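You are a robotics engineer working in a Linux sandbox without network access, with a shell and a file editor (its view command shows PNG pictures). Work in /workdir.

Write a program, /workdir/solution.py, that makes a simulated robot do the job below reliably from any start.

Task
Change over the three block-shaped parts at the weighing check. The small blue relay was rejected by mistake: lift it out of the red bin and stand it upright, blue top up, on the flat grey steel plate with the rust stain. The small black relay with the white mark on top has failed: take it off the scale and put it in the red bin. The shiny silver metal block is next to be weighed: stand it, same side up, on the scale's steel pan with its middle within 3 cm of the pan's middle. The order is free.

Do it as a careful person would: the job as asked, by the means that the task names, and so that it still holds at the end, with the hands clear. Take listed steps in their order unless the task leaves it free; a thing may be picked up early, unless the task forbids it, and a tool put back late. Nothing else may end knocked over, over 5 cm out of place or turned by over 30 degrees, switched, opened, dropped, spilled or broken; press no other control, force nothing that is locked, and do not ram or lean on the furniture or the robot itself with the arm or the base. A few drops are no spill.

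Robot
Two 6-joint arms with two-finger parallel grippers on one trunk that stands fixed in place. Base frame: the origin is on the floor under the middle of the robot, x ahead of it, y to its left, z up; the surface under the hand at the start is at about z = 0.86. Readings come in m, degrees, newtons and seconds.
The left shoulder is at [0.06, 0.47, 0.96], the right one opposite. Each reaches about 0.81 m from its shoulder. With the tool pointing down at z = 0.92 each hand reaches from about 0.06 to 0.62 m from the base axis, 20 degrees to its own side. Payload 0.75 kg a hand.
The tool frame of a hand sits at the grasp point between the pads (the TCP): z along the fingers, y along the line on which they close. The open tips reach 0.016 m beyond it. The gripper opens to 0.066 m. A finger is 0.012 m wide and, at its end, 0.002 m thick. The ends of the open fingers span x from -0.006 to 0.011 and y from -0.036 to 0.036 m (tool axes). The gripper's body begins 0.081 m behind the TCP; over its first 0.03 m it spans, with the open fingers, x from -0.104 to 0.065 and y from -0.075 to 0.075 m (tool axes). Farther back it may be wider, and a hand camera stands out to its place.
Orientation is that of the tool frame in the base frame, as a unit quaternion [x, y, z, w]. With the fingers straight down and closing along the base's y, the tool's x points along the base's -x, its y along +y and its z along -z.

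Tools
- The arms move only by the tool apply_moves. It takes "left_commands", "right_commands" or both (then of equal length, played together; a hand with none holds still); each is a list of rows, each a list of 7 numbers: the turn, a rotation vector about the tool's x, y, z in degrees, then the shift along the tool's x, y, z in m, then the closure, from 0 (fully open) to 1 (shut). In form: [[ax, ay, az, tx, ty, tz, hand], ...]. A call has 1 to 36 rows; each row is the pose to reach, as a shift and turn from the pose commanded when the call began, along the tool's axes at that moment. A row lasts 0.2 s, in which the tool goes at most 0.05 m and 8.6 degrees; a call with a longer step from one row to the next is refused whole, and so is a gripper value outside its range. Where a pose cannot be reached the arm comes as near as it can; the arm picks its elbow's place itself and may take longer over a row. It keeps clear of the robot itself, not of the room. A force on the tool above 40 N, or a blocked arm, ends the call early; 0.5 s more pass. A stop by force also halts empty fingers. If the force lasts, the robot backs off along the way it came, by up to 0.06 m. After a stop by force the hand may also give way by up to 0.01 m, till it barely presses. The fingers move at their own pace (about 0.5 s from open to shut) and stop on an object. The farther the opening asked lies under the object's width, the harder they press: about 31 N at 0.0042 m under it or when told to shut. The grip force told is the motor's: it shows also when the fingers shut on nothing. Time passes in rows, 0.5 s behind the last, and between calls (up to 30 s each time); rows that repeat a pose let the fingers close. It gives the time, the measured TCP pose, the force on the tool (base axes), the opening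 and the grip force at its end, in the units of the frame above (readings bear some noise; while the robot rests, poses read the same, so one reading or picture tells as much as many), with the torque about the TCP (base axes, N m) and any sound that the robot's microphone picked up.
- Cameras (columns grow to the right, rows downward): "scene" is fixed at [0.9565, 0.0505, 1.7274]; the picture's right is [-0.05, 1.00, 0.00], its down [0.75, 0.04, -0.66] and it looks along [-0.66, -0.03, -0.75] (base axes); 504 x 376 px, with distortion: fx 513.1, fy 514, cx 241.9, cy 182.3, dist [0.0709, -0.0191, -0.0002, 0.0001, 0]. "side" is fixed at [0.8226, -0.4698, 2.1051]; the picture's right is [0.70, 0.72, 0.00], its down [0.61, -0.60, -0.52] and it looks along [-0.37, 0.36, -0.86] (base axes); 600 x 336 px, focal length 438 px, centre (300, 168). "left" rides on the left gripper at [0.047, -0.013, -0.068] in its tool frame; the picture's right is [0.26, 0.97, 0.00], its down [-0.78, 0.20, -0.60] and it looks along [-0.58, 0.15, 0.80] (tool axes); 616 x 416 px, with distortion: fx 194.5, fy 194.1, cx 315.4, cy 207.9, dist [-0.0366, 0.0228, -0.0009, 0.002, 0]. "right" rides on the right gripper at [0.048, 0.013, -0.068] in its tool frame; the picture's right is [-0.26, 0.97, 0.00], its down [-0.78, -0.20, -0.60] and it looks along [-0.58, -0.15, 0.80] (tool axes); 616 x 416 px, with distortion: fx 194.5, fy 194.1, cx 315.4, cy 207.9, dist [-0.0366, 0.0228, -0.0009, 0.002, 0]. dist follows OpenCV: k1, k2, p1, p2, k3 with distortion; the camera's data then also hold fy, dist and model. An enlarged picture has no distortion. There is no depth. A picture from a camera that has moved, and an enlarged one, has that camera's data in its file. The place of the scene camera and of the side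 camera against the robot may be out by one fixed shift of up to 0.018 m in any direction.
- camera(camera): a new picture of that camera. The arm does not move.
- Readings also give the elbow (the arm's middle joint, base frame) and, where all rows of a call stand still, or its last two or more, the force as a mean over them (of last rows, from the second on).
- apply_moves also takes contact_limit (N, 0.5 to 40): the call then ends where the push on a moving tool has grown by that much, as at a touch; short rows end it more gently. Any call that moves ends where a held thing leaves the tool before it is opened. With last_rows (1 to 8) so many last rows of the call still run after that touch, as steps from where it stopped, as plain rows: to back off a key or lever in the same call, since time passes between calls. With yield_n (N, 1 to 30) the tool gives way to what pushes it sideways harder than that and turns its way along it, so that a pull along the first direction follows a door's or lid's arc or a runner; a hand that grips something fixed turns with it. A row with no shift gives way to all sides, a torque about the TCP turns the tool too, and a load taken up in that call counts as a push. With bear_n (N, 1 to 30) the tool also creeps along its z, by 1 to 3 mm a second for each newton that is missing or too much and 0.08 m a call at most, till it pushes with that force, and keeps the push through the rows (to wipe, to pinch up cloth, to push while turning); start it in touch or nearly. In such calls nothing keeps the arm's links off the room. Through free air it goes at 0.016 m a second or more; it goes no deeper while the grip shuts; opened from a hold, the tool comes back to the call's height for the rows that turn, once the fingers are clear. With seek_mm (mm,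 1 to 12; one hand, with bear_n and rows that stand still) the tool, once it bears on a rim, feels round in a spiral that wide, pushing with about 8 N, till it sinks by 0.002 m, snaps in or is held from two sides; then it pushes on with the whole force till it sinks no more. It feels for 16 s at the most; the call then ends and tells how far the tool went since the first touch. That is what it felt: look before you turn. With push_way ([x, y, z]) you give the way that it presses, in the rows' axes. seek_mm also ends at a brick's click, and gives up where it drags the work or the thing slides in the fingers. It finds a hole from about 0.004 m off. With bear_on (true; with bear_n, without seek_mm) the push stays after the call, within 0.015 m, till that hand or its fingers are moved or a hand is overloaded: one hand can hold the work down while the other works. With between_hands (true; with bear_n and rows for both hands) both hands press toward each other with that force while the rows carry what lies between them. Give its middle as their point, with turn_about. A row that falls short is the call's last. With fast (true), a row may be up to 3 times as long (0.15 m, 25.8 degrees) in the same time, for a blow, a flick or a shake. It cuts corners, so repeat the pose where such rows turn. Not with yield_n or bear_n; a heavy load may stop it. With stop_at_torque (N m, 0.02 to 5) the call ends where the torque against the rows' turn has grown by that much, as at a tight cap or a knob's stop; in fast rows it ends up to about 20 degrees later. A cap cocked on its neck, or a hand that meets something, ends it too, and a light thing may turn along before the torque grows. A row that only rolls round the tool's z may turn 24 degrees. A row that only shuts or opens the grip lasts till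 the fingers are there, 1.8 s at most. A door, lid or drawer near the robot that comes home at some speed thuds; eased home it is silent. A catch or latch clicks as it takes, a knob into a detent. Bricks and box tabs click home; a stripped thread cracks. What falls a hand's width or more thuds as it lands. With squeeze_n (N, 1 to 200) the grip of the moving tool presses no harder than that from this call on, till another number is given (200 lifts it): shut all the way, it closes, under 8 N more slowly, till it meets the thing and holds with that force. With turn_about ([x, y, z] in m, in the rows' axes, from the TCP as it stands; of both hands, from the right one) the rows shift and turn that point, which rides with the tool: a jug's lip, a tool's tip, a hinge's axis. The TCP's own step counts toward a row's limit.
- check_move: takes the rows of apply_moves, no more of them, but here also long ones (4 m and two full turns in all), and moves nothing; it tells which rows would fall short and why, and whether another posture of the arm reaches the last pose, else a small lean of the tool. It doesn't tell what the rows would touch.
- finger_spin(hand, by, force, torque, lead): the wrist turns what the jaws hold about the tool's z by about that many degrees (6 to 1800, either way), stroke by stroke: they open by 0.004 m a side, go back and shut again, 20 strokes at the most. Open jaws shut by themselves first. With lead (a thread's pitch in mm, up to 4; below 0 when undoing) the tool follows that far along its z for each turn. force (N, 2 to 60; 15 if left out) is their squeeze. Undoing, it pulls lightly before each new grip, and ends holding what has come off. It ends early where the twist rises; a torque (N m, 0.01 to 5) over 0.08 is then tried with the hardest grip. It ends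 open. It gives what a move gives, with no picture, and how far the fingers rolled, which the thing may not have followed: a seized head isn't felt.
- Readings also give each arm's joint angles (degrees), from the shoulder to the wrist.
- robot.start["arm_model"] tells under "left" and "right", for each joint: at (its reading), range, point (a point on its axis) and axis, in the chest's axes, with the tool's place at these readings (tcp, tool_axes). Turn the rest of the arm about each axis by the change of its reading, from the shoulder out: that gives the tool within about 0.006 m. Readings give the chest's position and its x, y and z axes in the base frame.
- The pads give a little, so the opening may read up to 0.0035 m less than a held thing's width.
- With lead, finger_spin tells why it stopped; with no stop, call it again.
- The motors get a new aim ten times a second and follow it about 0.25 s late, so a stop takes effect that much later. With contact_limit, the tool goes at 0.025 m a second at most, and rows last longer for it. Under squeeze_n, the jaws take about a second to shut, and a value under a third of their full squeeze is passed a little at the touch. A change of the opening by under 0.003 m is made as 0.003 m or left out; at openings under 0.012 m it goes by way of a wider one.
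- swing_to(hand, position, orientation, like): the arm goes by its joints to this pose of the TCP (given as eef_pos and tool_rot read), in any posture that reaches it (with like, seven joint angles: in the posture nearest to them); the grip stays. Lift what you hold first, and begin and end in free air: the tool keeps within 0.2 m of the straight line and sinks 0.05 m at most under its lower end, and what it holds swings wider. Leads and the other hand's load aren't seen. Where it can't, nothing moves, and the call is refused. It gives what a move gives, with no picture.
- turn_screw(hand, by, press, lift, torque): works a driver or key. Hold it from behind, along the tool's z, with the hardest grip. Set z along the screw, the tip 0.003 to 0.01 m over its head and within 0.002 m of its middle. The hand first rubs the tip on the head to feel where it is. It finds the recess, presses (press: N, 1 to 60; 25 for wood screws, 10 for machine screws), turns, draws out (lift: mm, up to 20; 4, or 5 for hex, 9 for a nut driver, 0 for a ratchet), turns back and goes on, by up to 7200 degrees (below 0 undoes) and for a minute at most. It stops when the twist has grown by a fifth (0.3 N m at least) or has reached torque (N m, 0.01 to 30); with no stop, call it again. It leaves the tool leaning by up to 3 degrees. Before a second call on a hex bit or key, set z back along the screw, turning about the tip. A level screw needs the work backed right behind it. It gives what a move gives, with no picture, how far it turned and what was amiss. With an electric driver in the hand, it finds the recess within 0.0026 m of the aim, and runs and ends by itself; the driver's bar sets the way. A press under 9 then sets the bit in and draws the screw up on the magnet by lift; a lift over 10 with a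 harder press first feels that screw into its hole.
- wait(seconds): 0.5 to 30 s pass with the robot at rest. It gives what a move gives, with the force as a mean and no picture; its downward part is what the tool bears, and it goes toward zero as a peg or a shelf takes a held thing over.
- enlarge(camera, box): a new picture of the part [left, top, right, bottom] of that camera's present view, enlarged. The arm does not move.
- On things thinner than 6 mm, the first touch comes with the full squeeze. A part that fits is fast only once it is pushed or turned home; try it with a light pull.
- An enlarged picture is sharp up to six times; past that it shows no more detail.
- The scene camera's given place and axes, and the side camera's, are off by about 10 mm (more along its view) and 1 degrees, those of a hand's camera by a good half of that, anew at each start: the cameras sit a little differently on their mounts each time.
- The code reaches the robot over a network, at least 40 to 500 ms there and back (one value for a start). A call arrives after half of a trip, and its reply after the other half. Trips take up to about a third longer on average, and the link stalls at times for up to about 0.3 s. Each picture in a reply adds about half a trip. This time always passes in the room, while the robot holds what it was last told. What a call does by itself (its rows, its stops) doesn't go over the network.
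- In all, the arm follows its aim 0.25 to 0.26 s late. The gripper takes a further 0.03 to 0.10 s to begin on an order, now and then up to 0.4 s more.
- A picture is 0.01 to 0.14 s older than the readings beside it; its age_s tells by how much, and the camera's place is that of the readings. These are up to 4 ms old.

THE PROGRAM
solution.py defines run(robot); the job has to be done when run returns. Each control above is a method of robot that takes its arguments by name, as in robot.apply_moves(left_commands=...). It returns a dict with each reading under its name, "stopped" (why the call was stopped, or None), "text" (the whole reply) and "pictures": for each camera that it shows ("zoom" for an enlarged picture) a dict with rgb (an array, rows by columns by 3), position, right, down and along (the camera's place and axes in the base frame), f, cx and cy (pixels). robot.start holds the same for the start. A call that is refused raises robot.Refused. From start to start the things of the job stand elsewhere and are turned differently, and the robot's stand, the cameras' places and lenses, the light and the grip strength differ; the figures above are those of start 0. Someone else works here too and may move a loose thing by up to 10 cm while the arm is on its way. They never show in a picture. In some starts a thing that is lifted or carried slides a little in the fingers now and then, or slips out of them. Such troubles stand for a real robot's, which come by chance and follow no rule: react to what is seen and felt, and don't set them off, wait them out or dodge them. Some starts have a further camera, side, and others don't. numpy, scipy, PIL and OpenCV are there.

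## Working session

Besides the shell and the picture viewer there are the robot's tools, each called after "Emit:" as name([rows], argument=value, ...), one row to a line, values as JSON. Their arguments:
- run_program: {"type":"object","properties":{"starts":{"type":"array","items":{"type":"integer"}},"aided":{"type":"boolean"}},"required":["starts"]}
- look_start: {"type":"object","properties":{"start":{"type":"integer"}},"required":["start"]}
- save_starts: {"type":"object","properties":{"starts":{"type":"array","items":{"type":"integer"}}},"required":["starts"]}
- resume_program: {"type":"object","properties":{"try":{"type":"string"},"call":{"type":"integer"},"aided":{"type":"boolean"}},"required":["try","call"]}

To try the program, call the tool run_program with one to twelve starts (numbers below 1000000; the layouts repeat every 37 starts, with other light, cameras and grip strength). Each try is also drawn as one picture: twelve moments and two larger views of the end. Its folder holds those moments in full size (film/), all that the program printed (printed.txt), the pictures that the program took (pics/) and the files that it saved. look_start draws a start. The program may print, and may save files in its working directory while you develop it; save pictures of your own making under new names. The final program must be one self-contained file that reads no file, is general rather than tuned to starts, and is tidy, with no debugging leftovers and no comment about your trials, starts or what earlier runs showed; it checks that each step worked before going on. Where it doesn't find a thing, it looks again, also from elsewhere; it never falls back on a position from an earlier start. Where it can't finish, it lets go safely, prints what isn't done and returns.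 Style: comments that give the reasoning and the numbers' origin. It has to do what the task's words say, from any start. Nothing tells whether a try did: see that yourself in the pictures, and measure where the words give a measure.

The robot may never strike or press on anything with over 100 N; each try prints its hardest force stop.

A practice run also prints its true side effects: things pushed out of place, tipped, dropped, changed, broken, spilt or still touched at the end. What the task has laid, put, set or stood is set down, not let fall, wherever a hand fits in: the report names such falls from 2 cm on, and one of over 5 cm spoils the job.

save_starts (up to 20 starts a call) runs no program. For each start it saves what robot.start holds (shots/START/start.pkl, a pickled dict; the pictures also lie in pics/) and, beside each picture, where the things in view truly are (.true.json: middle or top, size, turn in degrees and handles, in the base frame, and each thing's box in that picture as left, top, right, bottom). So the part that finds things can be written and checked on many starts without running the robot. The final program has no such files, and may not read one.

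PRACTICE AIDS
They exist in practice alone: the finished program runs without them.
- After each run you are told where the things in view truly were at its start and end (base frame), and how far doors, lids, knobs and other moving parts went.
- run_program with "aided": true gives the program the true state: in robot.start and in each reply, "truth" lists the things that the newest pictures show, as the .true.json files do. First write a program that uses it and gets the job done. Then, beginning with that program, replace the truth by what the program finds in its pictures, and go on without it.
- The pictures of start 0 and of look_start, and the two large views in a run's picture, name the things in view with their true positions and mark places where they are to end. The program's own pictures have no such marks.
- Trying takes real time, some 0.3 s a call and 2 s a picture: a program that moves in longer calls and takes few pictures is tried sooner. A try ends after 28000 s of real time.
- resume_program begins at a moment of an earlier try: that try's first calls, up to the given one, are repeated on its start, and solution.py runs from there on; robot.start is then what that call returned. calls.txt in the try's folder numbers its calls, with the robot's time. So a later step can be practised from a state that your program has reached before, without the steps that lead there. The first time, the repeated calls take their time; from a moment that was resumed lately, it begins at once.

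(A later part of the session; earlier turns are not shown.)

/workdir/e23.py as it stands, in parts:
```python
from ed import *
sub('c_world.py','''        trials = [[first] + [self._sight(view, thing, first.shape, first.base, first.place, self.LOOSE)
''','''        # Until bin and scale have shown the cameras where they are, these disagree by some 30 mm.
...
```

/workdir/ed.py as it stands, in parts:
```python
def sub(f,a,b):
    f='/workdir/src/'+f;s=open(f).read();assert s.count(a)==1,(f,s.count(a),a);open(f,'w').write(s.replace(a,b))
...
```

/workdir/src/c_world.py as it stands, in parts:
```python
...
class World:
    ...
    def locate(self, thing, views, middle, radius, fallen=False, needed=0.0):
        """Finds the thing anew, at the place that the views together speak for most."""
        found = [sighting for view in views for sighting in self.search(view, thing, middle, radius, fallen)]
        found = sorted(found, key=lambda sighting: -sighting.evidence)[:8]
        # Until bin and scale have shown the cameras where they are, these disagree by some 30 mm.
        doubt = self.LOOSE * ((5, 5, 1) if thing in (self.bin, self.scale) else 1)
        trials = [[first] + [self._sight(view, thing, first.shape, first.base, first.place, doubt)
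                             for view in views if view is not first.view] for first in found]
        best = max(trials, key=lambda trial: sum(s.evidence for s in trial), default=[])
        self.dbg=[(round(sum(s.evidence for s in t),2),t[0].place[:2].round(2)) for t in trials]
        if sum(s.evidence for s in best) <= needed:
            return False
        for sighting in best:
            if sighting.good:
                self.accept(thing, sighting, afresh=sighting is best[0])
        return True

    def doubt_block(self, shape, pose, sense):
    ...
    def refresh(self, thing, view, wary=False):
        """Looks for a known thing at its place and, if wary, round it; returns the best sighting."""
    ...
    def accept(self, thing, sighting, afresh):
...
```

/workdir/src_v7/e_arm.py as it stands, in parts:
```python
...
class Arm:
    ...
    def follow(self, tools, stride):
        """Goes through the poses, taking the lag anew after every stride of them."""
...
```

```bash
cd /workdir; cat src/a_base.py src/b_*.py
```

```text
"""Change over the three parts at the weighing check.

Blue relay: red bin -> steel plate.  Black relay: scale -> red bin.  Silver block: bench -> pan.

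The arms' readings are off by degrees, so the hand cameras do the measuring.  Outlines of the
bin, pan, plate and fingertips are fitted to every picture, and one Kalman filter turns the fits
into joint offsets, camera mounts and the places of the things.  A small planner then picks arm,
grip and path from reach and clearance.  Neither arm reaches both bin and pan's middle, so a part
may be set down once between the arms.  Every step is checked in a fresh picture.

Lengths are in metres and angles in radians.  A pose is a 4 x 4 matrix in the base frame.
"""
import itertools

import cv2
import numpy as np
from scipy.ndimage import gaussian_filter1d, maximum_filter1d, minimum_filter1d
from scipy.spatial.transform import Rotation

DEG = np.pi / 180
UP = np.array([0.0, 0.0, 1.0])
SIDES = ("left", "right")

# The bench height is given by the task; the other sizes are measured on the things themselves.
BENCH = 0.86
RELAY_SIZE = (0.027, 0.027, 0.046)
BLOCK_SIZE = (0.042, 0.054, 0.046)
BLOCK_ROUNDING = 0.004
BLOCK_INSET = (0.0325, 0.0455)       # a crisp flat in its top and its underside; the sides have none
PLATE_SIZE = (0.170, 0.090, 0.010)
PAN_SIZE = (0.280, 0.290, 0.050)     # the height is that of the pan over the bench
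PANEL_SIZE = (0.080, 0.300, 0.036)   # the scale's strip with keys and display, on the pan's -x side
BIN_SIZE = (0.231, 0.148, 0.127)     # at the rim; the open front is on the bin's -x side
BIN_TAPER = (0.004, 0.005)           # each wall stands this much farther in at the bottom
BIN_FRONT = 0.083                    # height of the low front wall
BIN_FLANGE = 0.015                   # the side walls reach this far round the front
BIN_WALL = 0.004                     # thickness of the walls and the floor

# The gripper in its tool frame: from the task's figures, and from pictures where these give none.
FULL_OPENING = 0.066
TIP = 0.016                          # the fingertips reach this far beyond the TCP
PAD_X = 0.0025                       # the middle of the pads lies this far along the tool's x
# A finger's sections from the tip back: z, x from, x to, and y from, y to beyond the opening.
FINGER = ((TIP, -0.0028, 0.0078, 0.0, 0.0003),
          (-0.020, -0.0143, 0.015, 0.003, 0.016),
          (-0.040, -0.022, 0.023, 0.005, 0.027),
          (-0.056, -0.028, 0.032, 0.007, 0.029),
          (-0.081, -0.021, 0.022, 0.008, 0.029))
# The rest of the hand as profiles (x, z), each with its half width in y.
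HAND = ((0.076, ((-0.031, -0.107), (-0.021, -0.081), (0, -0.081), (0.021, -0.081), (0.031, -0.107))),
        (0.025, ((0.04, -0.077), (0.065, -0.077), (0.065, -0.097))),                       # camera
        (0.026, ((-0.04, -0.091), (-0.048, -0.118), (-0.068, -0.118), (-0.105, -0.10),
                 (-0.118, -0.13))),                                                        # bracket
        (0.035, ((0.035, -0.107), (0.04, -0.23), (-0.04, -0.23), (-0.035, -0.107))))       # wrist


def frame(shift=(0, 0, 0), turn=(0, 0, 0)):
    """The pose with this shift and this rotation vector."""
    pose = np.eye(4)
    pose[:3, :3] = cv2.Rodrigues(np.array(turn, float))[0]
    pose[:3, 3] = shift
    return pose


def offset(start, end):
    """Shift and rotation vector that lead from one pose to another, in the first one's axes."""
    step = np.linalg.inv(start) @ end
    return np.r_[step[:3, 3], Rotation.from_matrix(step[:3, :3]).as_rotvec()]


def carry(pose, points):
    """Points given in a frame, in the frame's parent; for a stack of poses, a stack of sets."""
    return points @ np.swapaxes(pose[..., :3, :3], -1, -2) + pose[..., None, :3, 3]


def into(pose, points):
    return (points - pose[:3, 3]) @ pose[:3, :3]


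def unit(vectors):
    return vectors / (np.linalg.norm(vectors, axis=-1, keepdims=True) + 1e-12)


def dot(a, b):
    return (a * b).sum(axis=-1)


def wrap(angle, period=2 * np.pi):
    return (angle + period / 2) % period - period / 2


def ring(x0, x1, y0, y1, z):
    return np.array([(x0, y0, z), (x1, y0, z), (x1, y1, z), (x0, y1, z)], float)


def centred_ring(length, width, z):
    return ring(-length / 2, length / 2, -width / 2, width / 2, z)


def ring_edges(corners):
    return [(corners[i], corners[(i + 1) % 4]) for i in range(4)]


def prism(low, high):
    """Faces and edges of the solid between two rings of four corners."""
    walls = [(low[i], low[(i + 1) % 4], high[(i + 1) % 4], high[i]) for i in range(4)]
    return np.array([low, high] + walls), ring_edges(low) + ring_edges(high) + list(zip(low, high))


def along_edges(edges, spacing, margin=0.0):
    """Points on these edges, leaving out a margin at the corners, and the edges' directions."""
    points, ways = [], []
    for a, b in edges:
        length = np.linalg.norm(b - a)
        count = max(2, round((length - 2 * margin) / spacing) + 1)
        points.append(a + np.linspace(margin, length - margin, count)[:, None] * unit(b - a))
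        ways.append(np.tile(unit(b - a), (count, 1)))
    return np.vstack(points), np.vstack(ways)


def first_hit(faces, eye, points):
    """Where the ray from the eye to each point first meets a face: 1 at the point, inf for never."""
    rays = points - eye
    nearest = np.full(len(points), np.inf)
    for face in faces:
        # A ray passes through a convex face if it is on the same side of all four edges.
        sides = rays @ np.cross(face - eye, np.roll(face, -1, axis=0) - eye).T
        normal = np.cross(face[2] - face[0], face[3] - face[1])
        share = (face[0] - eye) @ normal / (rays @ normal + 1e-18)
        through = ((sides > 0).all(1) | (sides < 0).all(1)) & (share > 0)
        nearest[through] = np.minimum(nearest, share)[through]
    return nearest


def finger_rings(opening):
    """For each finger the rings of its sections, from the tip back."""
    return [[ring(x0, x1, sign * (opening / 2 + y0), sign * (opening / 2 + y1), z)
             for z, x0, x1, y0, y1 in FINGER] for sign in (-1, 1)]


def finger_faces(opening):
    return np.vstack([prism(a, b)[0] for rings in finger_rings(opening)
                      for a, b in zip(rings, rings[1:])])


def bin_shape():
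    """Faces and edges of the bin: a floor, three high walls and a low front between flanges."""
    length, width, height = BIN_SIZE
    top = centred_ring(length, width, height)
    low = centred_ring(length - 2 * BIN_TAPER[0], width - 2 * BIN_TAPER[1], 0)
    lip = low + (top - low) * BIN_FRONT / height
    faces = [low, (low[3], low[0], lip[0], lip[3])]
    faces += [(low[i], low[i + 1], top[i + 1], top[i]) for i in range(3)]
    edges = ring_edges(top)[:3] + ring_edges(low) + [(lip[3], lip[0])] + list(zip(low, top))
    for corner, inward in ((0, BIN_FLANGE), (3, -BIN_FLANGE)):
        foot, head = lip[corner] + (0, inward, 0), top[corner] + (0, inward, 0)
        faces.append((lip[corner], foot, head, top[corner]))
        edges.append((foot, head))
    return np.array(faces), edges


class Linkage:
    """An arm's geometry: two links from the shoulder to a wrist whose three axes meet."""

    def __init__(self, model, chest):
        points = np.array(model["point"]) + chest
        self.shoulder = points[1]
        self.upper = np.linalg.norm(points[3] - points[1])
        self.fore = np.linalg.norm(points[5] - points[3])
        self.hand = np.linalg.norm(np.array(model["tcp"]) + chest - points[5])

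    def wrist(self, tool):
        return tool[..., :3, 3] - self.hand * tool[..., :3, 2]

    def stretch(self, tool):
        """Distance from the shoulder to the wrist."""
        return np.linalg.norm(self.wrist(tool) - self.shoulder, axis=-1)

    def joints(self, tool):
        """Axis and a point on it for each of the six joints, with the elbow up."""
        wrist, fingers = self.wrist(tool), tool[..., :3, 2]
        span = np.minimum(self.stretch(tool), self.upper + self.fore - 1e-4)[..., None]
        out = unit(wrist - self.shoulder)
        across = unit(np.cross(UP, out))
        reach = (span ** 2 + self.upper ** 2 - self.fore ** 2) / (2 * span)
        rise = np.sqrt(np.maximum(self.upper ** 2 - reach ** 2, 0))
        elbow = self.shoulder + reach * out + rise * np.cross(out, across)
        forearm = unit(wrist - elbow)
        axes = (UP, across, across, forearm, unit(np.cross(forearm, fingers)), fingers)
        return axes, (self.shoulder, self.shoulder, elbow, wrist, wrist, wrist)

    def angles(self, tool):
        """The six joint angles; the last is the roll from where the hand camera faces the shoulder."""
        (_, across, _, forearm, hinge, fingers), (_, _, elbow, _, _, _) = self.joints(tool)
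        out, upper = np.cross(across, UP), elbow - self.shoulder
        turns = (((1, 0, 0), out, UP), (out, upper, across), (upper, forearm, across),
                 (across, hinge, forearm), (forearm, fingers, hinge), (hinge, tool[..., :3, 1], fingers))
        return np.stack([np.arctan2(dot(np.cross(a, b), axis), dot(a, b)) for a, b, axis in turns], -1)

    def shifted(self, tool, offsets):
        """Where the tool gets to if each joint turns on by its offset."""
        for axis, point, angle in reversed(list(zip(*self.joints(tool), offsets))):
            tool = frame(point, axis * angle) @ frame(-point) @ tool
        return tool


# ---------------------------------------------------------------------------------- pictures

def sample(image, pixels):
    pixels = pixels.astype(np.float32)
    return cv2.remap(image, pixels[..., 0], pixels[..., 1], cv2.INTER_LINEAR,
                     borderMode=cv2.BORDER_REPLICATE)


def soft(value, low, high):
    """0 below low, 1 above high."""
    return np.clip((value - low) / (high - low), 0, 1)


class View:
    """One picture with its lens, its camera's pose as told, and maps of the colours that matter."""

    def __init__(self, camera, picture):
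        self.camera = camera
        self.told = np.eye(4)
        axes = np.column_stack([picture[key] for key in ("right", "down", "along")])
        self.told[:3, :3] = Rotation.from_matrix(axes).as_matrix()
        self.told[:3, 3] = picture["position"]
        self.focal = np.array([picture["f"], picture.get("fy", picture["f"])])
        self.centre = np.array([picture["cx"], picture["cy"]]) - 0.5   # counted from pixel middles
        self.distortion = np.array(picture.get("dist", np.zeros(5)), float)
        self.rgb = cv2.GaussianBlur(picture["rgb"].astype(np.float32) / 255, (0, 0), 0.6)
        self.extent = np.array(self.rgb.shape[1::-1])
        self.masked = np.zeros(self.rgb.shape[:2], np.float32)
        # Colours are judged by ratios, which hold under any light; the 0.05 quiets dark grain.
        r, g, b = cv2.split(self.rgb)
        red = soft((r - np.maximum(g, b)) / (r + 0.05), 0.15, 0.45)
        blue = soft((b - np.maximum(r, g)) / (b + 0.05), 0.15, 0.3)
        dark = soft(self.rgb.max(axis=2), 0.50, 0.34) * (1 - red)
        rust = soft((r - g) / (r + 0.05), 0.06, 0.16) * (1 - red)
        grain = cv2.morphologyEx(cv2.GaussianBlur(g, (0, 0), 0.8), cv2.MORPH_GRADIENT, np.ones((3, 3)))
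        metal = (1 - red) * (1 - blue) * (1 - rust) * soft(r, 0.2, 0.3) * soft(grain, 0.16, 0.06)
        slate = soft(g, 0.65, 0.5) * soft((b - r) / (b + 0.05), -0.1, -0.02)
        brass = soft((r - b) / (r + 0.05), 0, 0.15) * soft(r, 0.12, 0.25)
        # From afar a relay's pins, and the colour between its white print, are only a pixel wide.
        black, blue, brass = (cv2.dilate(colour, np.ones((3, 3)))
                              for colour in (dark * (1 - blue), blue, brass))
        self.colours = {"red": red, "blue": blue, "black": black, "rust": rust,
                        "metal": metal, "slate": slate, "brass": brass}
        # Images for edges.  All but the first must rise toward a thing's inside; relays and
        # fingers are all low in red against whatever is behind them.
        self.channels = {"any": self.rgb, "red": 0.5 * red, "shade": -r, "light": g}

    def pixels(self, points):
        """Pixels of points in the camera's frame, and which of them fall in the picture."""
        depth = np.maximum(points[..., 2], 1e-3)
        x, y = np.clip(points[..., 0] / depth, -3, 3), np.clip(points[..., 1] / depth, -3, 3)
        k1, k2, p1, p2, k3 = self.distortion
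        r2 = x * x + y * y
        gain = 1 + r2 * (k1 + r2 * (k2 + r2 * k3))
        bent = np.stack([x * gain + 2 * p1 * x * y + p2 * (r2 + 2 * x * x),
                         y * gain + 2 * p2 * x * y + p1 * (r2 + 2 * y * y)], axis=-1)
        pixels = bent * self.focal + self.centre
        # The lens formula folds back far outside the picture, so the angle is limited as well.
        widest = 1.2 * np.linalg.norm(np.maximum(self.centre, self.extent - self.centre) / self.focal)
        inside = (pixels > 2).all(-1) & (pixels < self.extent - 3).all(-1)
        return pixels, inside & (points[..., 2] > 0.02) & (r2 < widest ** 2)

    def mask_out(self, faces):
        """Marks as unusable the pixels that show these faces, given in the camera's frame."""
        columns, rows = self.extent // 4
        grid = np.stack(np.meshgrid(np.arange(columns), np.arange(rows)), -1).reshape(-1, 1, 2)
        lens = np.array([[self.focal[0], 0, self.centre[0]], [0, self.focal[1], self.centre[1]],
                         [0, 0, 1]])
        rays = cv2.undistortPoints(grid * 4.0 + 1.5, lens, self.distortion).reshape(-1, 2)
        hit = np.isfinite(first_hit(faces, np.zeros(3), np.c_[rays, np.ones(len(rays))]))
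        mask = cv2.dilate(hit.reshape(rows, columns).astype(np.float32), np.ones((3, 3)))
        self.masked += cv2.resize(mask, tuple(self.extent), interpolation=cv2.INTER_NEAREST)

    def mask_round(self, points, radius):
        """Marks as unusable the pixels that show balls about these points in the camera's frame."""
        sizes = radius * self.focal[0] / np.maximum(points[:, 2], 0.1)
        for pixel, size in zip(self.pixels(points)[0], sizes):
            cv2.circle(self.masked, (int(pixel[0]), int(pixel[1])), int(size), 1, -1)


def silhouette(faces, edges, eye, spacing, margin):
    """The points of a solid's edges that lie on its outline, and the way inward from each."""
    points, ways = along_edges(edges, spacing, margin)
    side = unit(np.cross(ways, points - eye))
    covered = [np.isfinite(first_hit(faces, eye, points + step * side)) for step in (3e-4, -3e-4)]
    on_outline = covered[0] != covered[1]
    return points[on_outline], (side * np.where(covered[0], 1, -1)[:, None])[on_outline]


def rim(corners, eye, spacing, margin):
    """Points round a flat face, and for each a way across its edge."""
    points, ways = along_edges(ring_edges(corners), spacing, margin)
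    return points, unit(np.cross(ways, points - eye))


def edge_strength(contrast):
    """Contrast over two pixels as a value from 0 to 1; a faint but real edge (0.06) gives 0.5."""
    return contrast ** 2 / (contrast ** 2 + 0.06 ** 2)


class Outline:
    """A model's edge points as a picture should show them if the model stands at a given pose."""

    def __init__(self, view, model, pose, cover):
        runs = model.outline(into(pose, np.zeros(3)))
        points, inward = (np.vstack([run[k] for run in runs]) for k in (1, 2))
        kinds = np.concatenate([[run[0]] * len(run[1]) for run in runs])
        placed = carry(pose, points)
        pixels, usable = view.pixels(placed)
        usable &= first_hit(cover, np.zeros(3), placed) > 0.97
        usable &= sample(view.masked, pixels[None])[0] == 0
        self.view, self.kinds = view, kinds[usable]
        self.share, self.count = usable.mean(), usable.sum()
        points, inward, placed = points[usable], inward[usable], placed[usable]
        self.pixels = pixels[usable]
        # How the pixel moves as the point moves along each of the model's axes.
        flow = np.stack([view.pixels(placed + 1e-5 * axis)[0] - self.pixels
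                         for axis in pose[:3, :3].T], axis=-1) / 1e-5
        ways = np.cross(inward, points - into(pose, np.zeros(3)))
        self.tangent = unit(np.einsum("nij,nj->ni", flow, ways))
        normal = self.tangent[:, ::-1] * (-1, 1)
        self.normal = normal * np.sign(np.einsum("ni,nij,nj->n", normal, flow, inward))[:, None]
        slope = np.einsum("ni,nij->nj", self.normal, flow)
        self.jacobian = np.c_[slope, np.cross(points, slope)]
        self.scale = np.linalg.norm(slope, axis=1)       # pixels per metre

    def contrast(self, reach):
        """Edge contrast at each pixel step across the outline, from -reach to reach."""
        steps = np.arange(-reach - 1, reach + 2)[None, :, None]
        line = self.pixels[:, None] + steps * self.normal[:, None]
        contrast = np.zeros((self.count, 2 * reach + 1))
        for kind in set(self.kinds):
            image = self.view.channels[kind]
            profile = sum(sample(image, line + k * self.tangent[:, None]) for k in (-1.5, 0, 1.5))
            rise = (profile[:, 2:] - profile[:, :-2]) / 3
            rise = np.linalg.norm(rise, axis=2) / 1.5 if kind == "any" else np.maximum(rise, 0)
            contrast[self.kinds == kind] = rise[self.kinds == kind]
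        return contrast * (sample(self.view.masked, line[:, 1:-1]) == 0)


def best_shift(outline, reach, mean, spread, rng):
    """The pose change that lays most of the outline on edges, by ever narrower random trials."""
    contrast = outline.contrast(reach)
    strength = contrast / (contrast + 0.1)
    stiffness = np.linalg.inv(spread)
    centre, cloud = mean, spread
    for blur in np.geomspace(max(reach / 10, 1), 0.8, 8):
        smooth = gaussian_filter1d(strength, blur, axis=1) * np.sqrt(blur)
        smooth = np.pad(smooth - smooth.mean(axis=1, keepdims=True), ((0, 0), (1, 1)))
        trials = rng.multivariate_normal(centre, cloud, 2000, check_valid="ignore")
        steps = np.clip(np.rint(trials @ outline.jacobian.T) + reach + 1, 0, 2 * reach + 2)
        score = smooth[np.arange(outline.count), steps.astype(int)].sum(axis=1)
        score -= 0.5 * (((trials - mean) @ stiffness) * (trials - mean)).sum(axis=1)
        best = trials[np.argsort(-score)[:40]]
        centre, cloud = best.mean(axis=0), 1.3 * np.cov(best.T)
    return centre


class Fit:
    """A model fitted to a picture, starting from a pose in the camera's frame and its covariance.

    match is the share of the visible outline that lies on an edge, share the visible part of
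    the outline, and information the inverse covariance that the picture alone gives the pose.
    """

    def __init__(self, view, model, start, spread, cover):
        self.pose, self.match, self.share, self.information = start, 0.0, 0.0, np.zeros((6, 6))
        rng = np.random.default_rng(0)
        for narrowing in (1.0, 0.05, None, None, None):
            outline = Outline(view, model, self.pose, cover)
            self.share = outline.share
            if outline.count < 8:
                self.match = 0.0
                return
            back = offset(self.pose, start)
            if narrowing is None:
                step = self._refine(outline, back, spread)
            else:
                play = np.sqrt((outline.jacobian @ (narrowing * spread) * outline.jacobian).sum(1))
                reach = int(np.clip(3 * np.percentile(play, 80), 4, 45))
                step = best_shift(outline, reach, np.zeros(6), narrowing * spread, rng)
            self.pose = self.pose @ frame(step[:3], step[3:])

    def _refine(self, outline, back, spread):
        """One robust least-squares step onto the nearest edges."""
        contrast = outline.contrast(3)
        steps = np.arange(-3, 4)
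        peaked = (contrast * np.exp(-steps ** 2 / 18)) ** 4 + 1e-20
        gaps = peaked @ steps / peaked.sum(axis=1)
        strength = edge_strength(contrast.max(axis=1))
        # Half a pixel of noise and 0.7 mm of error in the model, which some four neighbours share.
        variance = 0.5 ** 2 + (0.0007 * outline.scale) ** 2
        jacobian, stiffness, step = outline.jacobian, np.linalg.inv(spread), np.zeros(6)
        for _ in range(4):
            agreement = 1 / (1 + (jacobian @ step - gaps) ** 2 / (2 * variance))
            weight = strength * agreement / (4 * variance)
            self.information = jacobian.T @ (jacobian * weight[:, None])
            step = np.linalg.solve(self.information + stiffness,
                                   jacobian.T @ (weight * gaps) + stiffness @ back)
        self.match = float(np.mean(strength * agreement))
        return step
```

```bash
cd /workdir; export OMP_NUM_THREADS=1; sed -e 's/^ev={};/_acc=G["World"].accept\ndef acc(W,th,s,afresh):\n    _acc(W,th,s,afresh)\n    if th in (W.bin,W.scale): print("  ",th.name,s.view.camera,"score %.2f share %.2f w %.2f"%(s.score,s.fit.share,s.weight),s.place.round(3),"->",W.place(th).round(3))\nG["World"].accept=acc\nev={};/' t41.py > t42.py; python3 t42.py src 0 1 =s1033 =s1047 =s9; python3 t42.py src_v7 0 1 =s1033 =s1047 =s9
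```

```text
   red bin scene score 0.76 share 0.96 w 1.00 [0.504 0.185 0.015] -> [0.49  0.166 0.011]
   red bin left score 0.90 share 0.71 w 1.00 [0.496 0.207 0.044] -> [0.488 0.191 0.001]
   red bin side score 0.80 share 1.00 w 1.00 [ 0.476  0.198 -0.019] -> [ 0.483  0.192 -0.007]
   scale right score 0.52 share 0.22 w 0.15 [ 0.415 -0.082  0.102] -> [ 0.418 -0.082  0.096]
   scale left score 0.40 share 0.23 w 0.19 [ 0.437 -0.066 -0.005] -> [ 0.438 -0.069  0.011]
   scale scene score 0.94 share 1.00 w 1.00 [ 0.433 -0.121 -0.011] -> [ 0.387 -0.117  0.043]
   scale side score 0.87 share 1.00 w 1.00 [ 0.437 -0.121  0.005] -> [ 0.383 -0.125  0.048]
s1033 2 bin WRONG75 1.12/ scale WRONG57 1.27/0.18 plate WRONG94 -9.00/0.72 blue WRONG77 -9.00/0.20 black WRONG62 0.07/0.11 block WRONG84 -9.00/0.24 t11
   red bin scene score 0.80 share 1.00 w 1.00 [ 0.524  0.164 -0.02 ] -> [ 0.507  0.157 -0.015]
   red bin left score 0.93 share 0.75 w 1.00 [0.499 0.169 0.003] -> [ 0.497  0.15  -0.008]
   red bin side score 0.69 share 1.00 w 1.00 [0.498 0.158 0.002] -> [ 0.497  0.15  -0.006]
   scale right score 0.75 share 0.50 w 0.78 [ 0.447 -0.217  0.008] -> [ 0.455 -0.217  0.009]
   scale left score 0.77 share 0.37 w 0.48 [ 0.452 -0.158 -0.005] -> [ 0.455 -0.187  0.009]
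   scale scene score 0.88 share 1.00 w 1.00 [ 0.447 -0.159  0.001] -> [ 0.453 -0.187  0.012]
   scale side score 0.91 share 1.00 w 1.00 [ 0.447 -0.16  -0.007] -> [ 0.453 -0.187  0.01 ]
s1047 2 bin WRONG30 1.07/ scale WRONG31 1.60/1.69 plate WRONG31 0.77/ blue WRONG30 0.26/ black WRONG31 0.37/ block 28 0.17/-0.02 t12
   red bin side score 0.80 share 1.00 w 1.00 [ 0.499  0.134 -0.019] -> [ 0.491  0.134 -0.017]
   red bin left score 0.96 share 0.72 w 1.00 [0.5   0.16  0.029] -> [ 0.491  0.142 -0.016]
   red bin scene score 0.79 share 0.97 w 1.00 [0.514 0.154 0.009] -> [ 0.491  0.144 -0.007]
   scale right score 0.57 share 0.23 w 0.19 [ 0.427 -0.13   0.046] -> [ 0.425 -0.13   0.046]
   scale left score 0.45 share 0.25 w 0.22 [ 0.446 -0.117 -0.005] -> [ 0.444 -0.119 -0.001]
   scale scene score 0.83 share 1.00 w 1.00 [ 0.44  -0.167 -0.008] -> [ 0.411 -0.149  0.022]
   scale side score 0.89 share 1.00 w 1.00 [ 0.444 -0.166  0.009] -> [ 0.402 -0.158  0.019]
s9 2 bin WRONG63 1.19/-0.07 scale WRONG50 1.22/0.31 plate WRONG76 -9.00/0.87 blue WRONG65 0.03/0.24 black WRONG55 0.20/ block WRONG66 -9.00/0.10 t11
   red bin scene score 0.76 share 0.96 w 1.00 [0.504 0.185 0.015] -> [0.49  0.166 0.011]
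   scale scene score 0.94 share 1.00 w 1.00 [ 0.446 -0.148  0.007] -> [ 0.445 -0.134  0.008]
   red bin side score 0.79 share 1.00 w 1.00 [ 0.475  0.199 -0.012] -> [0.483 0.19  0.002]
   scale side score 0.89 share 1.00 w 1.00 [ 0.436 -0.123  0.009] -> [ 0.445 -0.124  0.003]
   red bin left score 0.90 share 0.71 w 1.00 [0.496 0.207 0.045] -> [0.49  0.194 0.009]
   scale left score 0.42 share 0.20 w 0.11 [ 0.449 -0.12   0.013] -> [ 0.442 -0.124  0.005]
   scale right score 0.39 share 0.22 w 0.15 [ 0.424 -0.127  0.052] -> [ 0.441 -0.125  0.007]
s1033 2 bin  2 0.31/ scale  7 0.59/0.14 plate  3 0.80/ blue  4 0.21/ black  6 0.36/ block  3 0.24/-0.12 t10
   red bin scene score 0.80 share 1.00 w 1.00 [ 0.524  0.164 -0.02 ] -> [ 0.507  0.157 -0.015]
   scale scene score 0.88 share 1.00 w 1.00 [ 0.454 -0.151 -0.009] -> [ 0.457 -0.155 -0.009]
   red bin side score 0.67 share 1.00 w 1.00 [ 0.498  0.158 -0.002] -> [ 0.502  0.151 -0.009]
   scale side score 0.90 share 1.00 w 1.00 [ 0.452 -0.159 -0.006] -> [ 0.452 -0.163 -0.003]
   red bin left score 0.93 share 0.75 w 1.00 [0.499 0.169 0.003] -> [ 0.498  0.148 -0.008]
   scale left score 0.73 share 0.37 w 0.48 [ 0.452 -0.16  -0.001] -> [ 0.447 -0.163 -0.003]
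   scale right score 0.71 share 0.38 w 0.52 [ 0.45  -0.186  0.002] -> [ 0.448 -0.164 -0.001]
s1047 2 bin  7 0.35/ scale  5 0.53/ plate  7 0.76/ blue  6 0.27/ black  5 0.44/ block  6 0.17/-0.23 t11
   red bin scene score 0.79 share 0.97 w 1.00 [0.514 0.154 0.009] -> [0.496 0.146 0.008]
   scale scene score 0.83 share 1.00 w 1.00 [ 0.449 -0.167  0.005] -> [ 0.448 -0.168  0.005]
   red bin side score 0.79 share 1.00 w 1.00 [ 0.496  0.136 -0.012] -> [ 0.49   0.141 -0.002]
   scale side score 0.89 share 1.00 w 1.00 [ 0.443 -0.17   0.007] -> [ 0.452 -0.171  0.003]
   red bin left score 0.95 share 0.72 w 1.00 [0.5   0.161 0.029] -> [0.496 0.145 0.002]
   scale left score 0.46 share 0.22 w 0.15 [ 0.454 -0.165  0.007] -> [ 0.447 -0.167  0.001]
   scale right score 0.43 share 0.23 w 0.19 [ 0.428 -0.162  0.044] -> [ 0.446 -0.167  0.002]
s9 2 bin  7 0.34/ scale  7 0.48/ plate  9 1.02/ blue  7 0.31/ black  7 0.31/ block  7 0.11/0.03 t10
```

```bash
cd /workdir; cat > e24.py <<'EOF'
from ed import sub
sub('c_world.py','''        # Until bin and scale have shown the cameras where they are, these disagree by some 30 mm.
        doubt = self.LOOSE * ((5, 5, 1) if thing in (self.bin, self.scale) else 1)
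''','''        # Until bin and scale have shown the cameras where they are, these disagree by some 30 mm.
        large = thing in (self.bin, self.scale)
        doubt = self.LOOSE * ((5, 5, 1) if large else 1)
''')
sub('c_world.py','''        for sighting in best:
            if sighting.good:
                self.accept(thing, sighting, afresh=sighting is best[0])
        return True
''','''        # A fit to one long edge may slide along it, so the fullest view leads and the rest follow.
        if large:
            best.sort(key=lambda sighting: -sighting.evidence)
        self.accept(thing, best[0], afresh=True)
        for sighting in best[1:]:
            if large:
                self.refresh(thing, sighting.view)
            elif sighting.good:
                self.accept(thing, sighting, afresh=False)
        return True
''')
EOF
python3 e24.py; export OMP_NUM_THREADS=1; python3 t42.py src 0 1 =s1033 =s1047 =s9 =044_68 & python3 t41.py src 0 1 noside =s1033 =s1047 =s9 =044_68 > /tmp/ns.txt; wait; cat /tmp/ns.txt
```

```text
   red bin left score 0.91 share 0.82 w 1.00 [ 0.476  0.147 -0.022] -> [ 0.494  0.154 -0.015]
   red bin scene score 0.85 share 0.45 w 0.66 [ 0.519  0.127 -0.012] -> [ 0.497  0.154 -0.005]
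   red bin side score 0.67 share 0.75 w 1.00 [0.508 0.159 0.01 ] -> [ 0.498  0.154 -0.001]
   red bin right score 0.61 share 0.29 w 0.30 [ 0.504  0.13  -0.067] -> [ 0.497  0.153 -0.008]
   scale scene score 0.95 share 0.63 w 1.00 [ 0.45  -0.157 -0.002] -> [ 0.449 -0.158 -0.002]
   scale right score 0.88 share 0.77 w 1.00 [ 0.449 -0.159 -0.011] -> [ 0.448 -0.16  -0.007]
   scale side score 0.81 share 1.00 w 1.00 [ 0.446 -0.158 -0.012] -> [ 0.449 -0.161 -0.008]
   scale left score 0.47 share 0.20 w 0.11 [ 0.451 -0.161 -0.003] -> [ 0.449 -0.162 -0.009]
044_68 2 bin  6 1.19/-0.03 scale  4 1.67/-0.01 plate  6 0.93/ blue  6 0.22/ black  4 0.41/ block  5 0.23/0.00 t12
   red bin left score 0.90 share 0.71 w 1.00 [0.496 0.207 0.044] -> [0.493 0.207 0.043]
   red bin side score 0.79 share 1.00 w 1.00 [ 0.475  0.199 -0.013] -> [ 0.483  0.197 -0.005]
   red bin scene score 0.73 share 0.96 w 1.00 [0.504 0.185 0.014] -> [ 0.485  0.193 -0.004]
   scale scene score 0.95 share 1.00 w 1.00 [ 0.435 -0.12  -0.008] -> [ 0.434 -0.117 -0.007]
   scale side score 0.89 share 1.00 w 1.00 [ 0.439 -0.117  0.007] -> [ 0.442 -0.117  0.002]
   scale right score 0.39 share 0.22 w 0.15 [ 0.424 -0.125  0.053] -> [ 0.442 -0.119  0.004]
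   scale left score 0.44 share 0.20 w 0.11 [ 0.447 -0.119  0.013] -> [ 0.441 -0.123  0.006]
s1033 2 bin  5 1.12/ scale  9 1.28/0.19 plate  5 0.81/ blue  7 0.21/ black  8 0.35/ block  4 0.24/-0.12 t11
   red bin left score 0.93 share 0.75 w 1.00 [0.499 0.169 0.003] -> [ 0.496  0.149 -0.007]
   red bin scene score 0.79 share 1.00 w 1.00 [ 0.523  0.164 -0.018] -> [ 0.497  0.15  -0.006]
   red bin side score 0.67 share 1.00 w 1.00 [ 0.498  0.158 -0.002] -> [ 0.497  0.15  -0.005]
   scale scene score 0.90 share 1.00 w 1.00 [ 0.448 -0.159  0.   ] -> [ 0.45  -0.161 -0.001]
   scale side score 0.91 share 1.00 w 1.00 [ 0.448 -0.161 -0.005] -> [ 0.448 -0.162 -0.004]
   scale right score 0.71 share 0.38 w 0.52 [ 0.45  -0.186  0.002] -> [ 0.45  -0.165 -0.001]
   scale left score 0.72 share 0.37 w 0.48 [ 0.453 -0.163  0.001] -> [ 0.448 -0.165 -0.001]
s1047 2 bin  7 1.07/ scale  6 1.62/1.70 plate  7 0.76/ blue  6 0.27/ black  6 0.44/ block  6 0.17/-0.23 t13
   red bin left score 0.96 share 0.72 w 1.00 [0.5   0.16  0.029] -> [0.496 0.153 0.024]
   red bin side score 0.79 share 1.00 w 1.00 [ 0.496  0.135 -0.014] -> [ 0.492  0.144 -0.011]
   red bin scene score 0.78 share 0.97 w 1.00 [0.514 0.154 0.007] -> [ 0.492  0.145 -0.005]
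   scale side score 0.90 share 1.00 w 1.00 [ 0.445 -0.166  0.008] -> [ 0.449 -0.165  0.009]
   scale scene score 0.82 share 1.00 w 1.00 [ 0.445 -0.166 -0.001] -> [ 0.449 -0.166  0.003]
   scale right score 0.43 share 0.23 w 0.19 [ 0.428 -0.162  0.045] -> [ 0.448 -0.166  0.004]
   scale left score 0.47 share 0.22 w 0.15 [ 0.452 -0.165  0.007] -> [ 0.445 -0.167  0.003]
s9 2 bin  7 1.19/-0.07 scale  7 1.23/0.31 plate  9 1.01/ blue  7 0.31/ black  7 0.31/ block  7 0.10/0.03 t12
044_68 1 bin  5 0.93/0.23 scale  4 1.22/-0.06 plate  5 0.46/ blue  6 0.13/ black  3 0.32/ block  4 0.14/0.00 t8
s1033 1 bin  6 0.76/ scale  9 0.75/0.25 plate  7 0.63/ blue  8 0.16/ black  9 0.25/ block  5 0.17/-0.05 t7
s1047 1 bin  8 0.82/ scale  7 1.07/1.15 plate  9 0.30/ blue  8 0.19/ black  6 0.34/ block  8 0.10/-0.13 t8
s9 1 bin  4 0.85/-0.02 scale  3 0.68/0.25 plate  6 0.78/ blue  4 0.27/ black  3 0.25/ block  3 0.12/0.05 t8
```

```bash
cd /workdir && export OMP_NUM_THREADS=1 && (nohup sh -c 'python3 t41.py src 0 2 > /tmp/t41_0.txt 2>&1; python3 t41.py src 0 2 noside > /tmp/t41n_0.txt 2>&1' >/dev/null 2>&1 &) ; (nohup sh -c 'python3 t41.py src 1 2 > /tmp/t41_1.txt 2>&1; python3 t41.py src 1 2 noside > /tmp/t41n_1.txt 2>&1' >/dev/null 2>&1 &); cat src/d_*.py
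```

```text
# ---------------------------------------------------------------------------------- planning

# Shoulder to wrist.  The arm is straight at 0.606; nearer to that, the elbow's friction alone
# reads as the 40 N that stop a move.
REACH = 0.58
TRAVEL = BENCH + 0.18     # at this height the fingertips pass 37 mm over the bin's rim
HEADROOM = 0.022          # for a carried part: it may slide by 15 mm unseen, and the arm strays by 5
TIGHTEST = 0.004          # no pose is used that comes nearer to anything
FINGERS_DOWN = np.diag([-1.0, 1.0, -1.0])


def tool_poses(attitudes):
    """Tool poses from rows of x, y, z, the lean as a level rotation vector, and the turn."""
    attitudes = np.atleast_2d(attitudes)
    lean = Rotation.from_rotvec(np.c_[attitudes[:, 3:5], np.zeros(len(attitudes))])
    tools = np.tile(np.eye(4), (len(attitudes), 1, 1))
    tools[:, :3, :3] = (lean * Rotation.from_rotvec(attitudes[:, 5:] * UP)).as_matrix() @ FINGERS_DOWN
    tools[:, :3, 3] = attitudes[:, :3]
    return tools


def attitude(link, tool):
    """The reverse of tool_poses, with the turn counted so that the wrist never rolls over its stop."""
    lean = unit(np.cross(-UP, tool[:3, 2])) * np.arccos(np.clip(-tool[2, 2], -1, 1))
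    ahead = -(frame(turn=-lean) @ tool)[:3, 0]
    out = link.wrist(tool) - link.shoulder
    bearing = np.arctan2(out[1], out[0])
    return np.r_[tool[:3, 3], lean[:2], bearing + wrap(np.arctan2(ahead[1], ahead[0]) - bearing)]


def within_reach(link, tool):
    """The pose, leaned about its TCP toward the shoulder as far as the reach demands."""
    axis = unit(np.cross(tool[:3, 3] - link.shoulder, UP))
    for angle in np.arange(0, 50) * DEG:
        leaned = frame(tool[:3, 3], axis * angle) @ frame(-tool[:3, 3]) @ tool
        if link.stretch(leaned) <= REACH:
            break
    return leaned


def step_count(a, b, step):
    """How many steps, of that length or 6 degrees at most, lead from one attitude to another."""
    return int(max(np.linalg.norm(b[:3] - a[:3]) / step, np.linalg.norm(b[3:] - a[3:]) / (6 * DEG))) + 1


def line(link, start, end, step):
    """Poses on the way from one pose to another, without the first."""
    a, b = attitude(link, start), attitude(link, end)
    return [within_reach(link, tool) for tool in tool_poses(np.linspace(a, b, step_count(a, b, step) + 1)[1:])]


def lifted(tool, height):
    return frame(height * UP) @ tool


def opening_for(width):
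    """14 mm a side, twice what the arm strays on its way down, or all that the gripper has."""
    return min(width + 0.028, FULL_OPENING)


def hand_points(opening):
    """Points on the hand's edges, so close that no wall of the bin fits between, and their grace."""
    fingers = [edge for rings in finger_rings(opening) for a, b in zip(rings, rings[1:]) for edge in zip(a, b)]
    body = []
    for half, profile in HAND:
        ends = [np.array([(x, y, z) for x, z in profile]) for y in (-half, half)]
        body += list(zip(*ends)) + [edge for end in ends for edge in zip(end, end[1:])]
    points = np.vstack([along_edges(fingers, 0.011)[0], along_edges(body, 0.009)[0]])
    points = np.unique(points.round(4), axis=0)
    return points, np.where(points[:, 2] > -0.03, 0.016, 0.0)


def grip_width(shape, grip):
    return np.abs(grip[:3, 1]).round() @ shape.size


def grips(shape):
    """Tool poses in a part's frame with the pads flat on two sides, their costs, and which are centred."""
    poses, costs, centred = [], [], []
    tilts = np.array([-50, -40, -30, -20, -10, -5, 0, 5, 10, 20, 30, 40, 50]) * DEG
    for quarter, tilt in itertools.product(range(4), tilts):
        axes = frame(turn=quarter * np.pi / 2 * UP)[:3, :3] @ FINGERS_DOWN @ frame(turn=(0, tilt, 0))[:3, :3]
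        # Just over the middle, so that the part hangs steady, with the tips 7 mm off the ground.
        height = max(shape.size[2] / 2 + 0.004, TIP * np.cos(tilt) + 0.005 * abs(np.sin(tilt)) + 0.007)
        # Where room is short, the pads may sit higher or a sixth of the side off its middle.
        aside = shape.size[quarter % 2] / 6
        for along, up in itertools.product((0, -aside, aside), (0, 0.006) if shape.size[2] > 0.04 else (0,)):
            pose = np.eye(4)
            pose[:3, :3] = axes
            pose[:3, 3] = (height + up) * UP - PAD_X * axes[:, 0] + along * np.cross(axes[:, 1], UP)
            poses.append(pose)
            centred.append(along == up == 0)
            lengthwise = grip_width(shape, pose) == shape.size.max()
            costs.append(1.0 * (along != 0) + 0.8 * (up != 0) + shape.lengthwise_cost * lengthwise)
    return np.array(poses), np.array(costs), np.array(centred)


def gauging_costs(part, tried):
    """What each grip costs as a means to learn how the part lies: much if its width tells nothing new."""
    if not part.maybe:
        return np.zeros(len(tried))
    telling = [len({grip_width(shape, grip) for shape in part.maybe}) > 1 for grip in tried]
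    return np.where(telling, 0, 50) + np.abs(tried[:, 2, 0])


def skewed(shape, grip):
    """Poses leaned sideways or rolled from a grip, and their costs; closing pads square the part up."""
    poses, costs = [], []
    for lean, roll in itertools.product(np.array([-20, -10, 0, 10, 20]) * DEG, np.array([-20, 0, 20]) * DEG):
        # Leaning lowers one fingertip, which the whole hand must make up for.
        dip = opening_for(grip_width(shape, grip)) / 2 * abs(np.sin(lean))
        poses.append(lifted(grip @ frame(turn=(lean, 0, roll)), dip))
        costs.append(np.hypot(lean, roll) / (4 * DEG))
    return np.array(poses), np.array(costs)


class Destination:
    """Where to set a part down: its frame's pose there, and how it will then stand."""

    def __init__(self, pose, shape, stand, rest):
        self.pose, self.shape, self.stand, self.rest = pose, shape, stand, rest


class Planner:
    """Chooses arm, grip and destination.  Costs are bare numbers: 1 is a slight awkwardness."""

    STOPOVER = 3.0        # what it costs to set a part down on the way and take it up again
    CRAMPED = 10.0        # from this cost on, a square grip has only some 6 mm of room
    DEAD_END = 100.0      # a stopover with no known way on is still better than nothing

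    def __init__(self, world):
        self.world = world

    def cost(self, side, part, tools, opening):
        """How awkward each tool pose is for this arm; inf if out of reach or too tight."""
        link, shape = self.world.links[side], tools.shape[:-2]
        tools = tools.reshape(-1, 4, 4)
        stretch, (twist, bend, roll) = link.stretch(tools), link.angles(tools).T[3:]
        lean = np.arccos(np.clip(-tools[:, 2, 2], -1, 1))
        # The wrist's stops are at 126 degrees of bend and 175 of roll.  It must also stay bent
        # downward: where it is straight, two of its axes fall together and swing wildly.
        possible = ((stretch < REACH - 0.002) & (lean < 53 * DEG) & (np.abs(roll) < 155 * DEG)
                    & (bend < 118 * DEG) & (bend * np.cos(twist) > 12 * DEG))
        points, grace = hand_points(opening)
        gap = np.zeros(len(tools))
        for batch in np.array_split(np.flatnonzero(possible), possible.sum() // 500 + 1):
            gap[batch] = self.world.clearance(carry(tools[batch], points), part, grace)
        cost = (1.5 * soft(stretch, 0.535, REACH) ** 2 + soft(np.abs(roll), 80 * DEG, 155 * DEG) ** 2
                + (lean / (35 * DEG)) ** 2 + 12 * soft(gap, 0.025, TIGHTEST) ** 3)
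        # What has stopped the arm on its way down may do so again, so a different attitude is tried
        # there, and none a third time.
        blame = np.zeros(len(tools))
        for snag in self.world.snags[side]:
            near = soft(np.linalg.norm(tools[:, :2, 3] - snag[:2, 3], axis=1), 0.06, 0.03)
            blame += near * soft(np.abs(tools - snag)[:, :3, :3].max(axis=(1, 2)), 0.5, 0.1)
        return np.where((gap > TIGHTEST) & (blame < 1.5), cost + 6 * blame, np.inf).reshape(shape)

    def grip_costs(self, side, part, shape, poses, tried):
        """The cost of each of these grips on the part at each of these poses."""
        widths = np.array([grip_width(shape, grip) for grip in tried])
        costs = np.empty((len(poses), len(tried)))
        for width in np.unique(widths):
            tools = poses[:, None] @ tried[None, widths == width]
            costs[:, widths == width] = self.cost(side, part, tools, opening_for(width))
        return costs

    def _free(self, part, spot, base):
        """Whether a part has level ground there and 25 mm of room, however it is turned."""
        radius = np.linalg.norm(part.shape.size[:2]) / 2
        circle = np.array([(np.cos(a), np.sin(a), 0) for a in np.arange(0, 2 * np.pi, np.pi / 8)])
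        spot = np.array([spot[0], spot[1], base])
        level = np.abs(self.world.ground(spot + (radius + 0.008) * circle) - base).max() < 1e-4
        return level and self.world.clearance(spot + radius * circle + 0.002 * UP, part, 0.025) > 0.02

    def _crowding(self, part, spot):
        """The cost of standing near another part, where the hand would be cramped later."""
        return sum(4 * soft(np.linalg.norm(self.world.place(other)[:2] - spot), 0.12, 0.06)
                   for other in self.world.parts if other.known and other is not part)

    def _destinations(self, part, shape, spots, stand_up, step):
        """The part on each free spot (x, y, base, cost) in every turn, as it lies or stood up."""
        after = shape.righted() if stand_up else shape
        tipping = frame(after.size[2] / 2 * UP, shape.righting * stand_up) @ frame(-shape.size[2] / 2 * UP)
        stands = [(standing((x, y, turn), base), cost + self._crowding(part, (x, y))) for x, y, base, cost in spots
                  if self._free(part, (x, y), base) for turn in np.arange(0, 2 * np.pi, step)]
        return [Destination(stand @ tipping, after, stand, cost) for stand, cost in stands]

    def goals(self, part, shape):
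        """Where the task wants the part; the middle of its place is best."""
        world = self.world
        if part.maybe:
            return []
        if part is world.blue:
            holder, base = world.plate, PLATE_TOP
            spots = [(x, 0, abs(x) / 0.04) for x in (-0.04, -0.02, 0, 0.02, 0.04)]
        elif part is world.black:
            holder, base = world.bin, BIN_FLOOR
            spots = [(x, y, abs(x + 0.03) / 0.1 + abs(y) / 0.04)
                     for x in (-0.07, -0.05, -0.03, 0, 0.03) for y in (-0.02, -0.01, 0, 0.01)]
        else:
            holder, base = world.scale, PAN_TOP
            spots = [(0, 0, 0), (-0.007, -0.007, 1.5)]
        spots = [(*carry(world.pose(holder), np.array([[x, y, 0]]))[0, :2], base, cost) for x, y, cost in spots]
        # The black relay may go into the bin as it lies.
        return self._destinations(part, shape, spots, not shape.upright and part is not world.black, 15 * DEG)

    def stopovers(self, part, shape):
        """Free spots in the reach of both arms, each with the cost of the way on from there."""
        world = self.world
        # The bench surely reaches as far toward the robot as the scale that stands on it.
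        front = carry(world.pose(world.scale), np.array([[-PAN_SIZE[0] / 2 - PANEL_SIZE[0], 0, 0]]))[0, 0]
        spots = []
        for x, y in itertools.product(front + np.arange(0.04, 0.15, 0.025), np.arange(-0.12, 0.19, 0.03)):
            base = float(world.ground(np.array([x, y, 0])))
            if abs(base - BENCH) < 1e-4 or abs(base - PAN_TOP) < 1e-4:
                spots.append((x, y, base, self.STOPOVER + 0.5 * (base > BENCH) + soft(x - front, 0.09, 0.04)))
        # Once it is on the pan, the heavy block had better stay there than be lifted down and up again.
        if part is world.block and part.base == PAN_TOP:
            spots = [(x, y, base, cost + self.STOPOVER * (base == BENCH)) for x, y, base, cost in spots]
            spots += [(*world.place(world.scale)[:2] + shift, PAN_TOP, self.STOPOVER)
                      for shift in itertools.product((-0.09, -0.05, 0), (-0.06, 0, 0.06))]
        goals, stood = self.goals(part, shape), []
        if not (shape.upright or part.maybe or part is world.black):
            stood = self._destinations(part, shape, spots, True, 30 * DEG)
            self._add_onward(part, stood, self.goals(part, shape.righted()))
        stops = self._destinations(part, shape, spots, False, 30 * DEG)
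        self._add_onward(part, stops, goals + [stop for stop in stood if stop.rest < self.DEAD_END])
        return stops + stood

    def _best_of(self, side, part, shape, destinations, tried):
        """For each grip, the least cost of getting the part to one of the destinations, and which."""
        if not destinations or not len(tried):
            return np.full(len(tried), np.inf), np.zeros(len(tried), int)
        costs = self.grip_costs(side, part, shape, np.array([d.pose for d in destinations]), tried)
        costs += np.array([d.rest for d in destinations])[:, None]
        return costs.min(axis=0), costs.argmin(axis=0)

    def _add_onward(self, part, stops, destinations):
        """Adds to each stop the cost of gauging the part there, or else of taking it to a destination."""
        if not stops:
            return
        shape, stands = stops[0].shape, np.array([stop.stand for stop in stops])
        best, (tried, own, centred) = np.full(len(stops), self.DEAD_END), grips(shape)
        tried, own = tried[centred], own[centred]
        for side in SIDES:
            rest = own + (gauging_costs(part, tried) if part.maybe
                          else self._best_of(side, part, shape, destinations, tried)[0])
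            useful = np.argsort(rest)[:min(np.isfinite(rest).sum(), 16)]
            if len(useful):
                costs = self.grip_costs(side, part, shape, stands, tried[useful]) + rest[useful]
                best = np.minimum(best, costs.min(axis=1))
        for stop, cost in zip(stops, best):
            stop.rest += cost

    def _approaches(self, side, part):
        """For each grip on the part, the cost of getting there and the pose to take, in its frame."""
        shape, (tried, own, _), pose = part.shape, grips(part.shape), self.world.pose(part)[None]
        costs = own + gauging_costs(part, tried) + self.grip_costs(side, part, shape, pose, tried)[0]
        # The block is too heavy for the pads to square it up.
        if costs.min() < self.CRAMPED or part is self.world.block:
            return costs, tried
        poses, extra = (np.array(each) for each in zip(*(skewed(shape, grip) for grip in tried)))
        costs = self.grip_costs(side, part, shape, pose, poses.reshape(-1, 4, 4)).reshape(extra.shape) + extra
        return own + costs.min(axis=1), poses[np.arange(len(tried)), costs.argmin(axis=1)]

    def pick(self, part):
        """The best way to take the part up, as cost, arm, grip and approach; inf if there is none."""
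        shape, (tried, _, centred) = part.shape, grips(part.shape)
        options = {side: self._approaches(side, part) for side in SIDES}
        cheapest = min(costs.min() for costs, _ in options.values())
        best, choice = np.inf, (None, None, None)
        for destinations in (self.goals, self.stopovers):
            if best < cheapest + self.STOPOVER + 2:
                break
            destinations = destinations(part, shape)
            for side, (costs, approaches) in options.items():
                # The 30 cheapest grips, and the centred ones that a stopover was chosen for.
                useful = np.flatnonzero(np.isfinite(costs) & (centred | (costs <= np.sort(costs)[29])))
                total = costs[useful] + self._best_of(side, part, shape, destinations, tried[useful])[0]
                if len(useful) and total.min() < best:
                    index = useful[total.argmin()]
                    best, choice = total.min(), (side, tried[index], approaches[index])
        return (best, *choice)

    def release(self, side, part, grip, tool):
        """The best destination for a part that the tool holds with this grip, or None."""
        link, best, choice = self.world.links[side], np.inf, None
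        for destinations in (self.goals, self.stopovers):
            if best < self.STOPOVER + 2:
                break
            destinations = destinations(part, part.shape)
            for destination in destinations:
                # Turning the wrist makes the way longer.
                destination.rest += abs(link.angles(destination.pose @ grip)[5] - link.angles(tool)[5]) / np.pi
            (cost,), (index,) = self._best_of(side, part, part.shape, destinations, grip[None])
            if cost < best:
                best, choice = cost, destinations[index]
        return choice

    def low_way(self, side, part, grip, start, end):
        """A way for the held part that hugs the ground, so that a slip does the least harm.

        It begins straight over the start and ends straight over the end, and keeps HEADROOM from
        everything.
        """
        link, hand = self.world.links[side], hand_points(grip_width(part.shape, grip))[0]
        points = np.vstack([hand, into(grip, along_edges(part.shape.edges, 0.009)[0])])
        a, b = attitude(link, start), attitude(link, end)
        stations = np.linspace(a, b, step_count(a, b, 0.015) + 1)

        def pose(station, height):
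            return within_reach(link, tool_poses(np.r_[station[:2], height, station[3:]])[0])

        heights = []
        for station in stations:
            height = TRAVEL + 0.06
            while self.world.clearance(carry(pose(station, height - 0.005), points), part) > HEADROOM:
                height -= 0.005
            heights.append(height)
        # Each station is passed at its neighbours' height at least, and short dips are bridged.
        heights = maximum_filter1d(minimum_filter1d(maximum_filter1d(heights, 5), 5), 3)
        heights[[0, -1]] = np.maximum(heights[[0, -1]], (a[2], b[2]))
        poses = [pose(station, height) for station, height in zip(stations, heights)]
        return poses[:1] + [tool for pair in zip(poses, poses[1:]) for tool in line(link, *pair, 0.022)]
```

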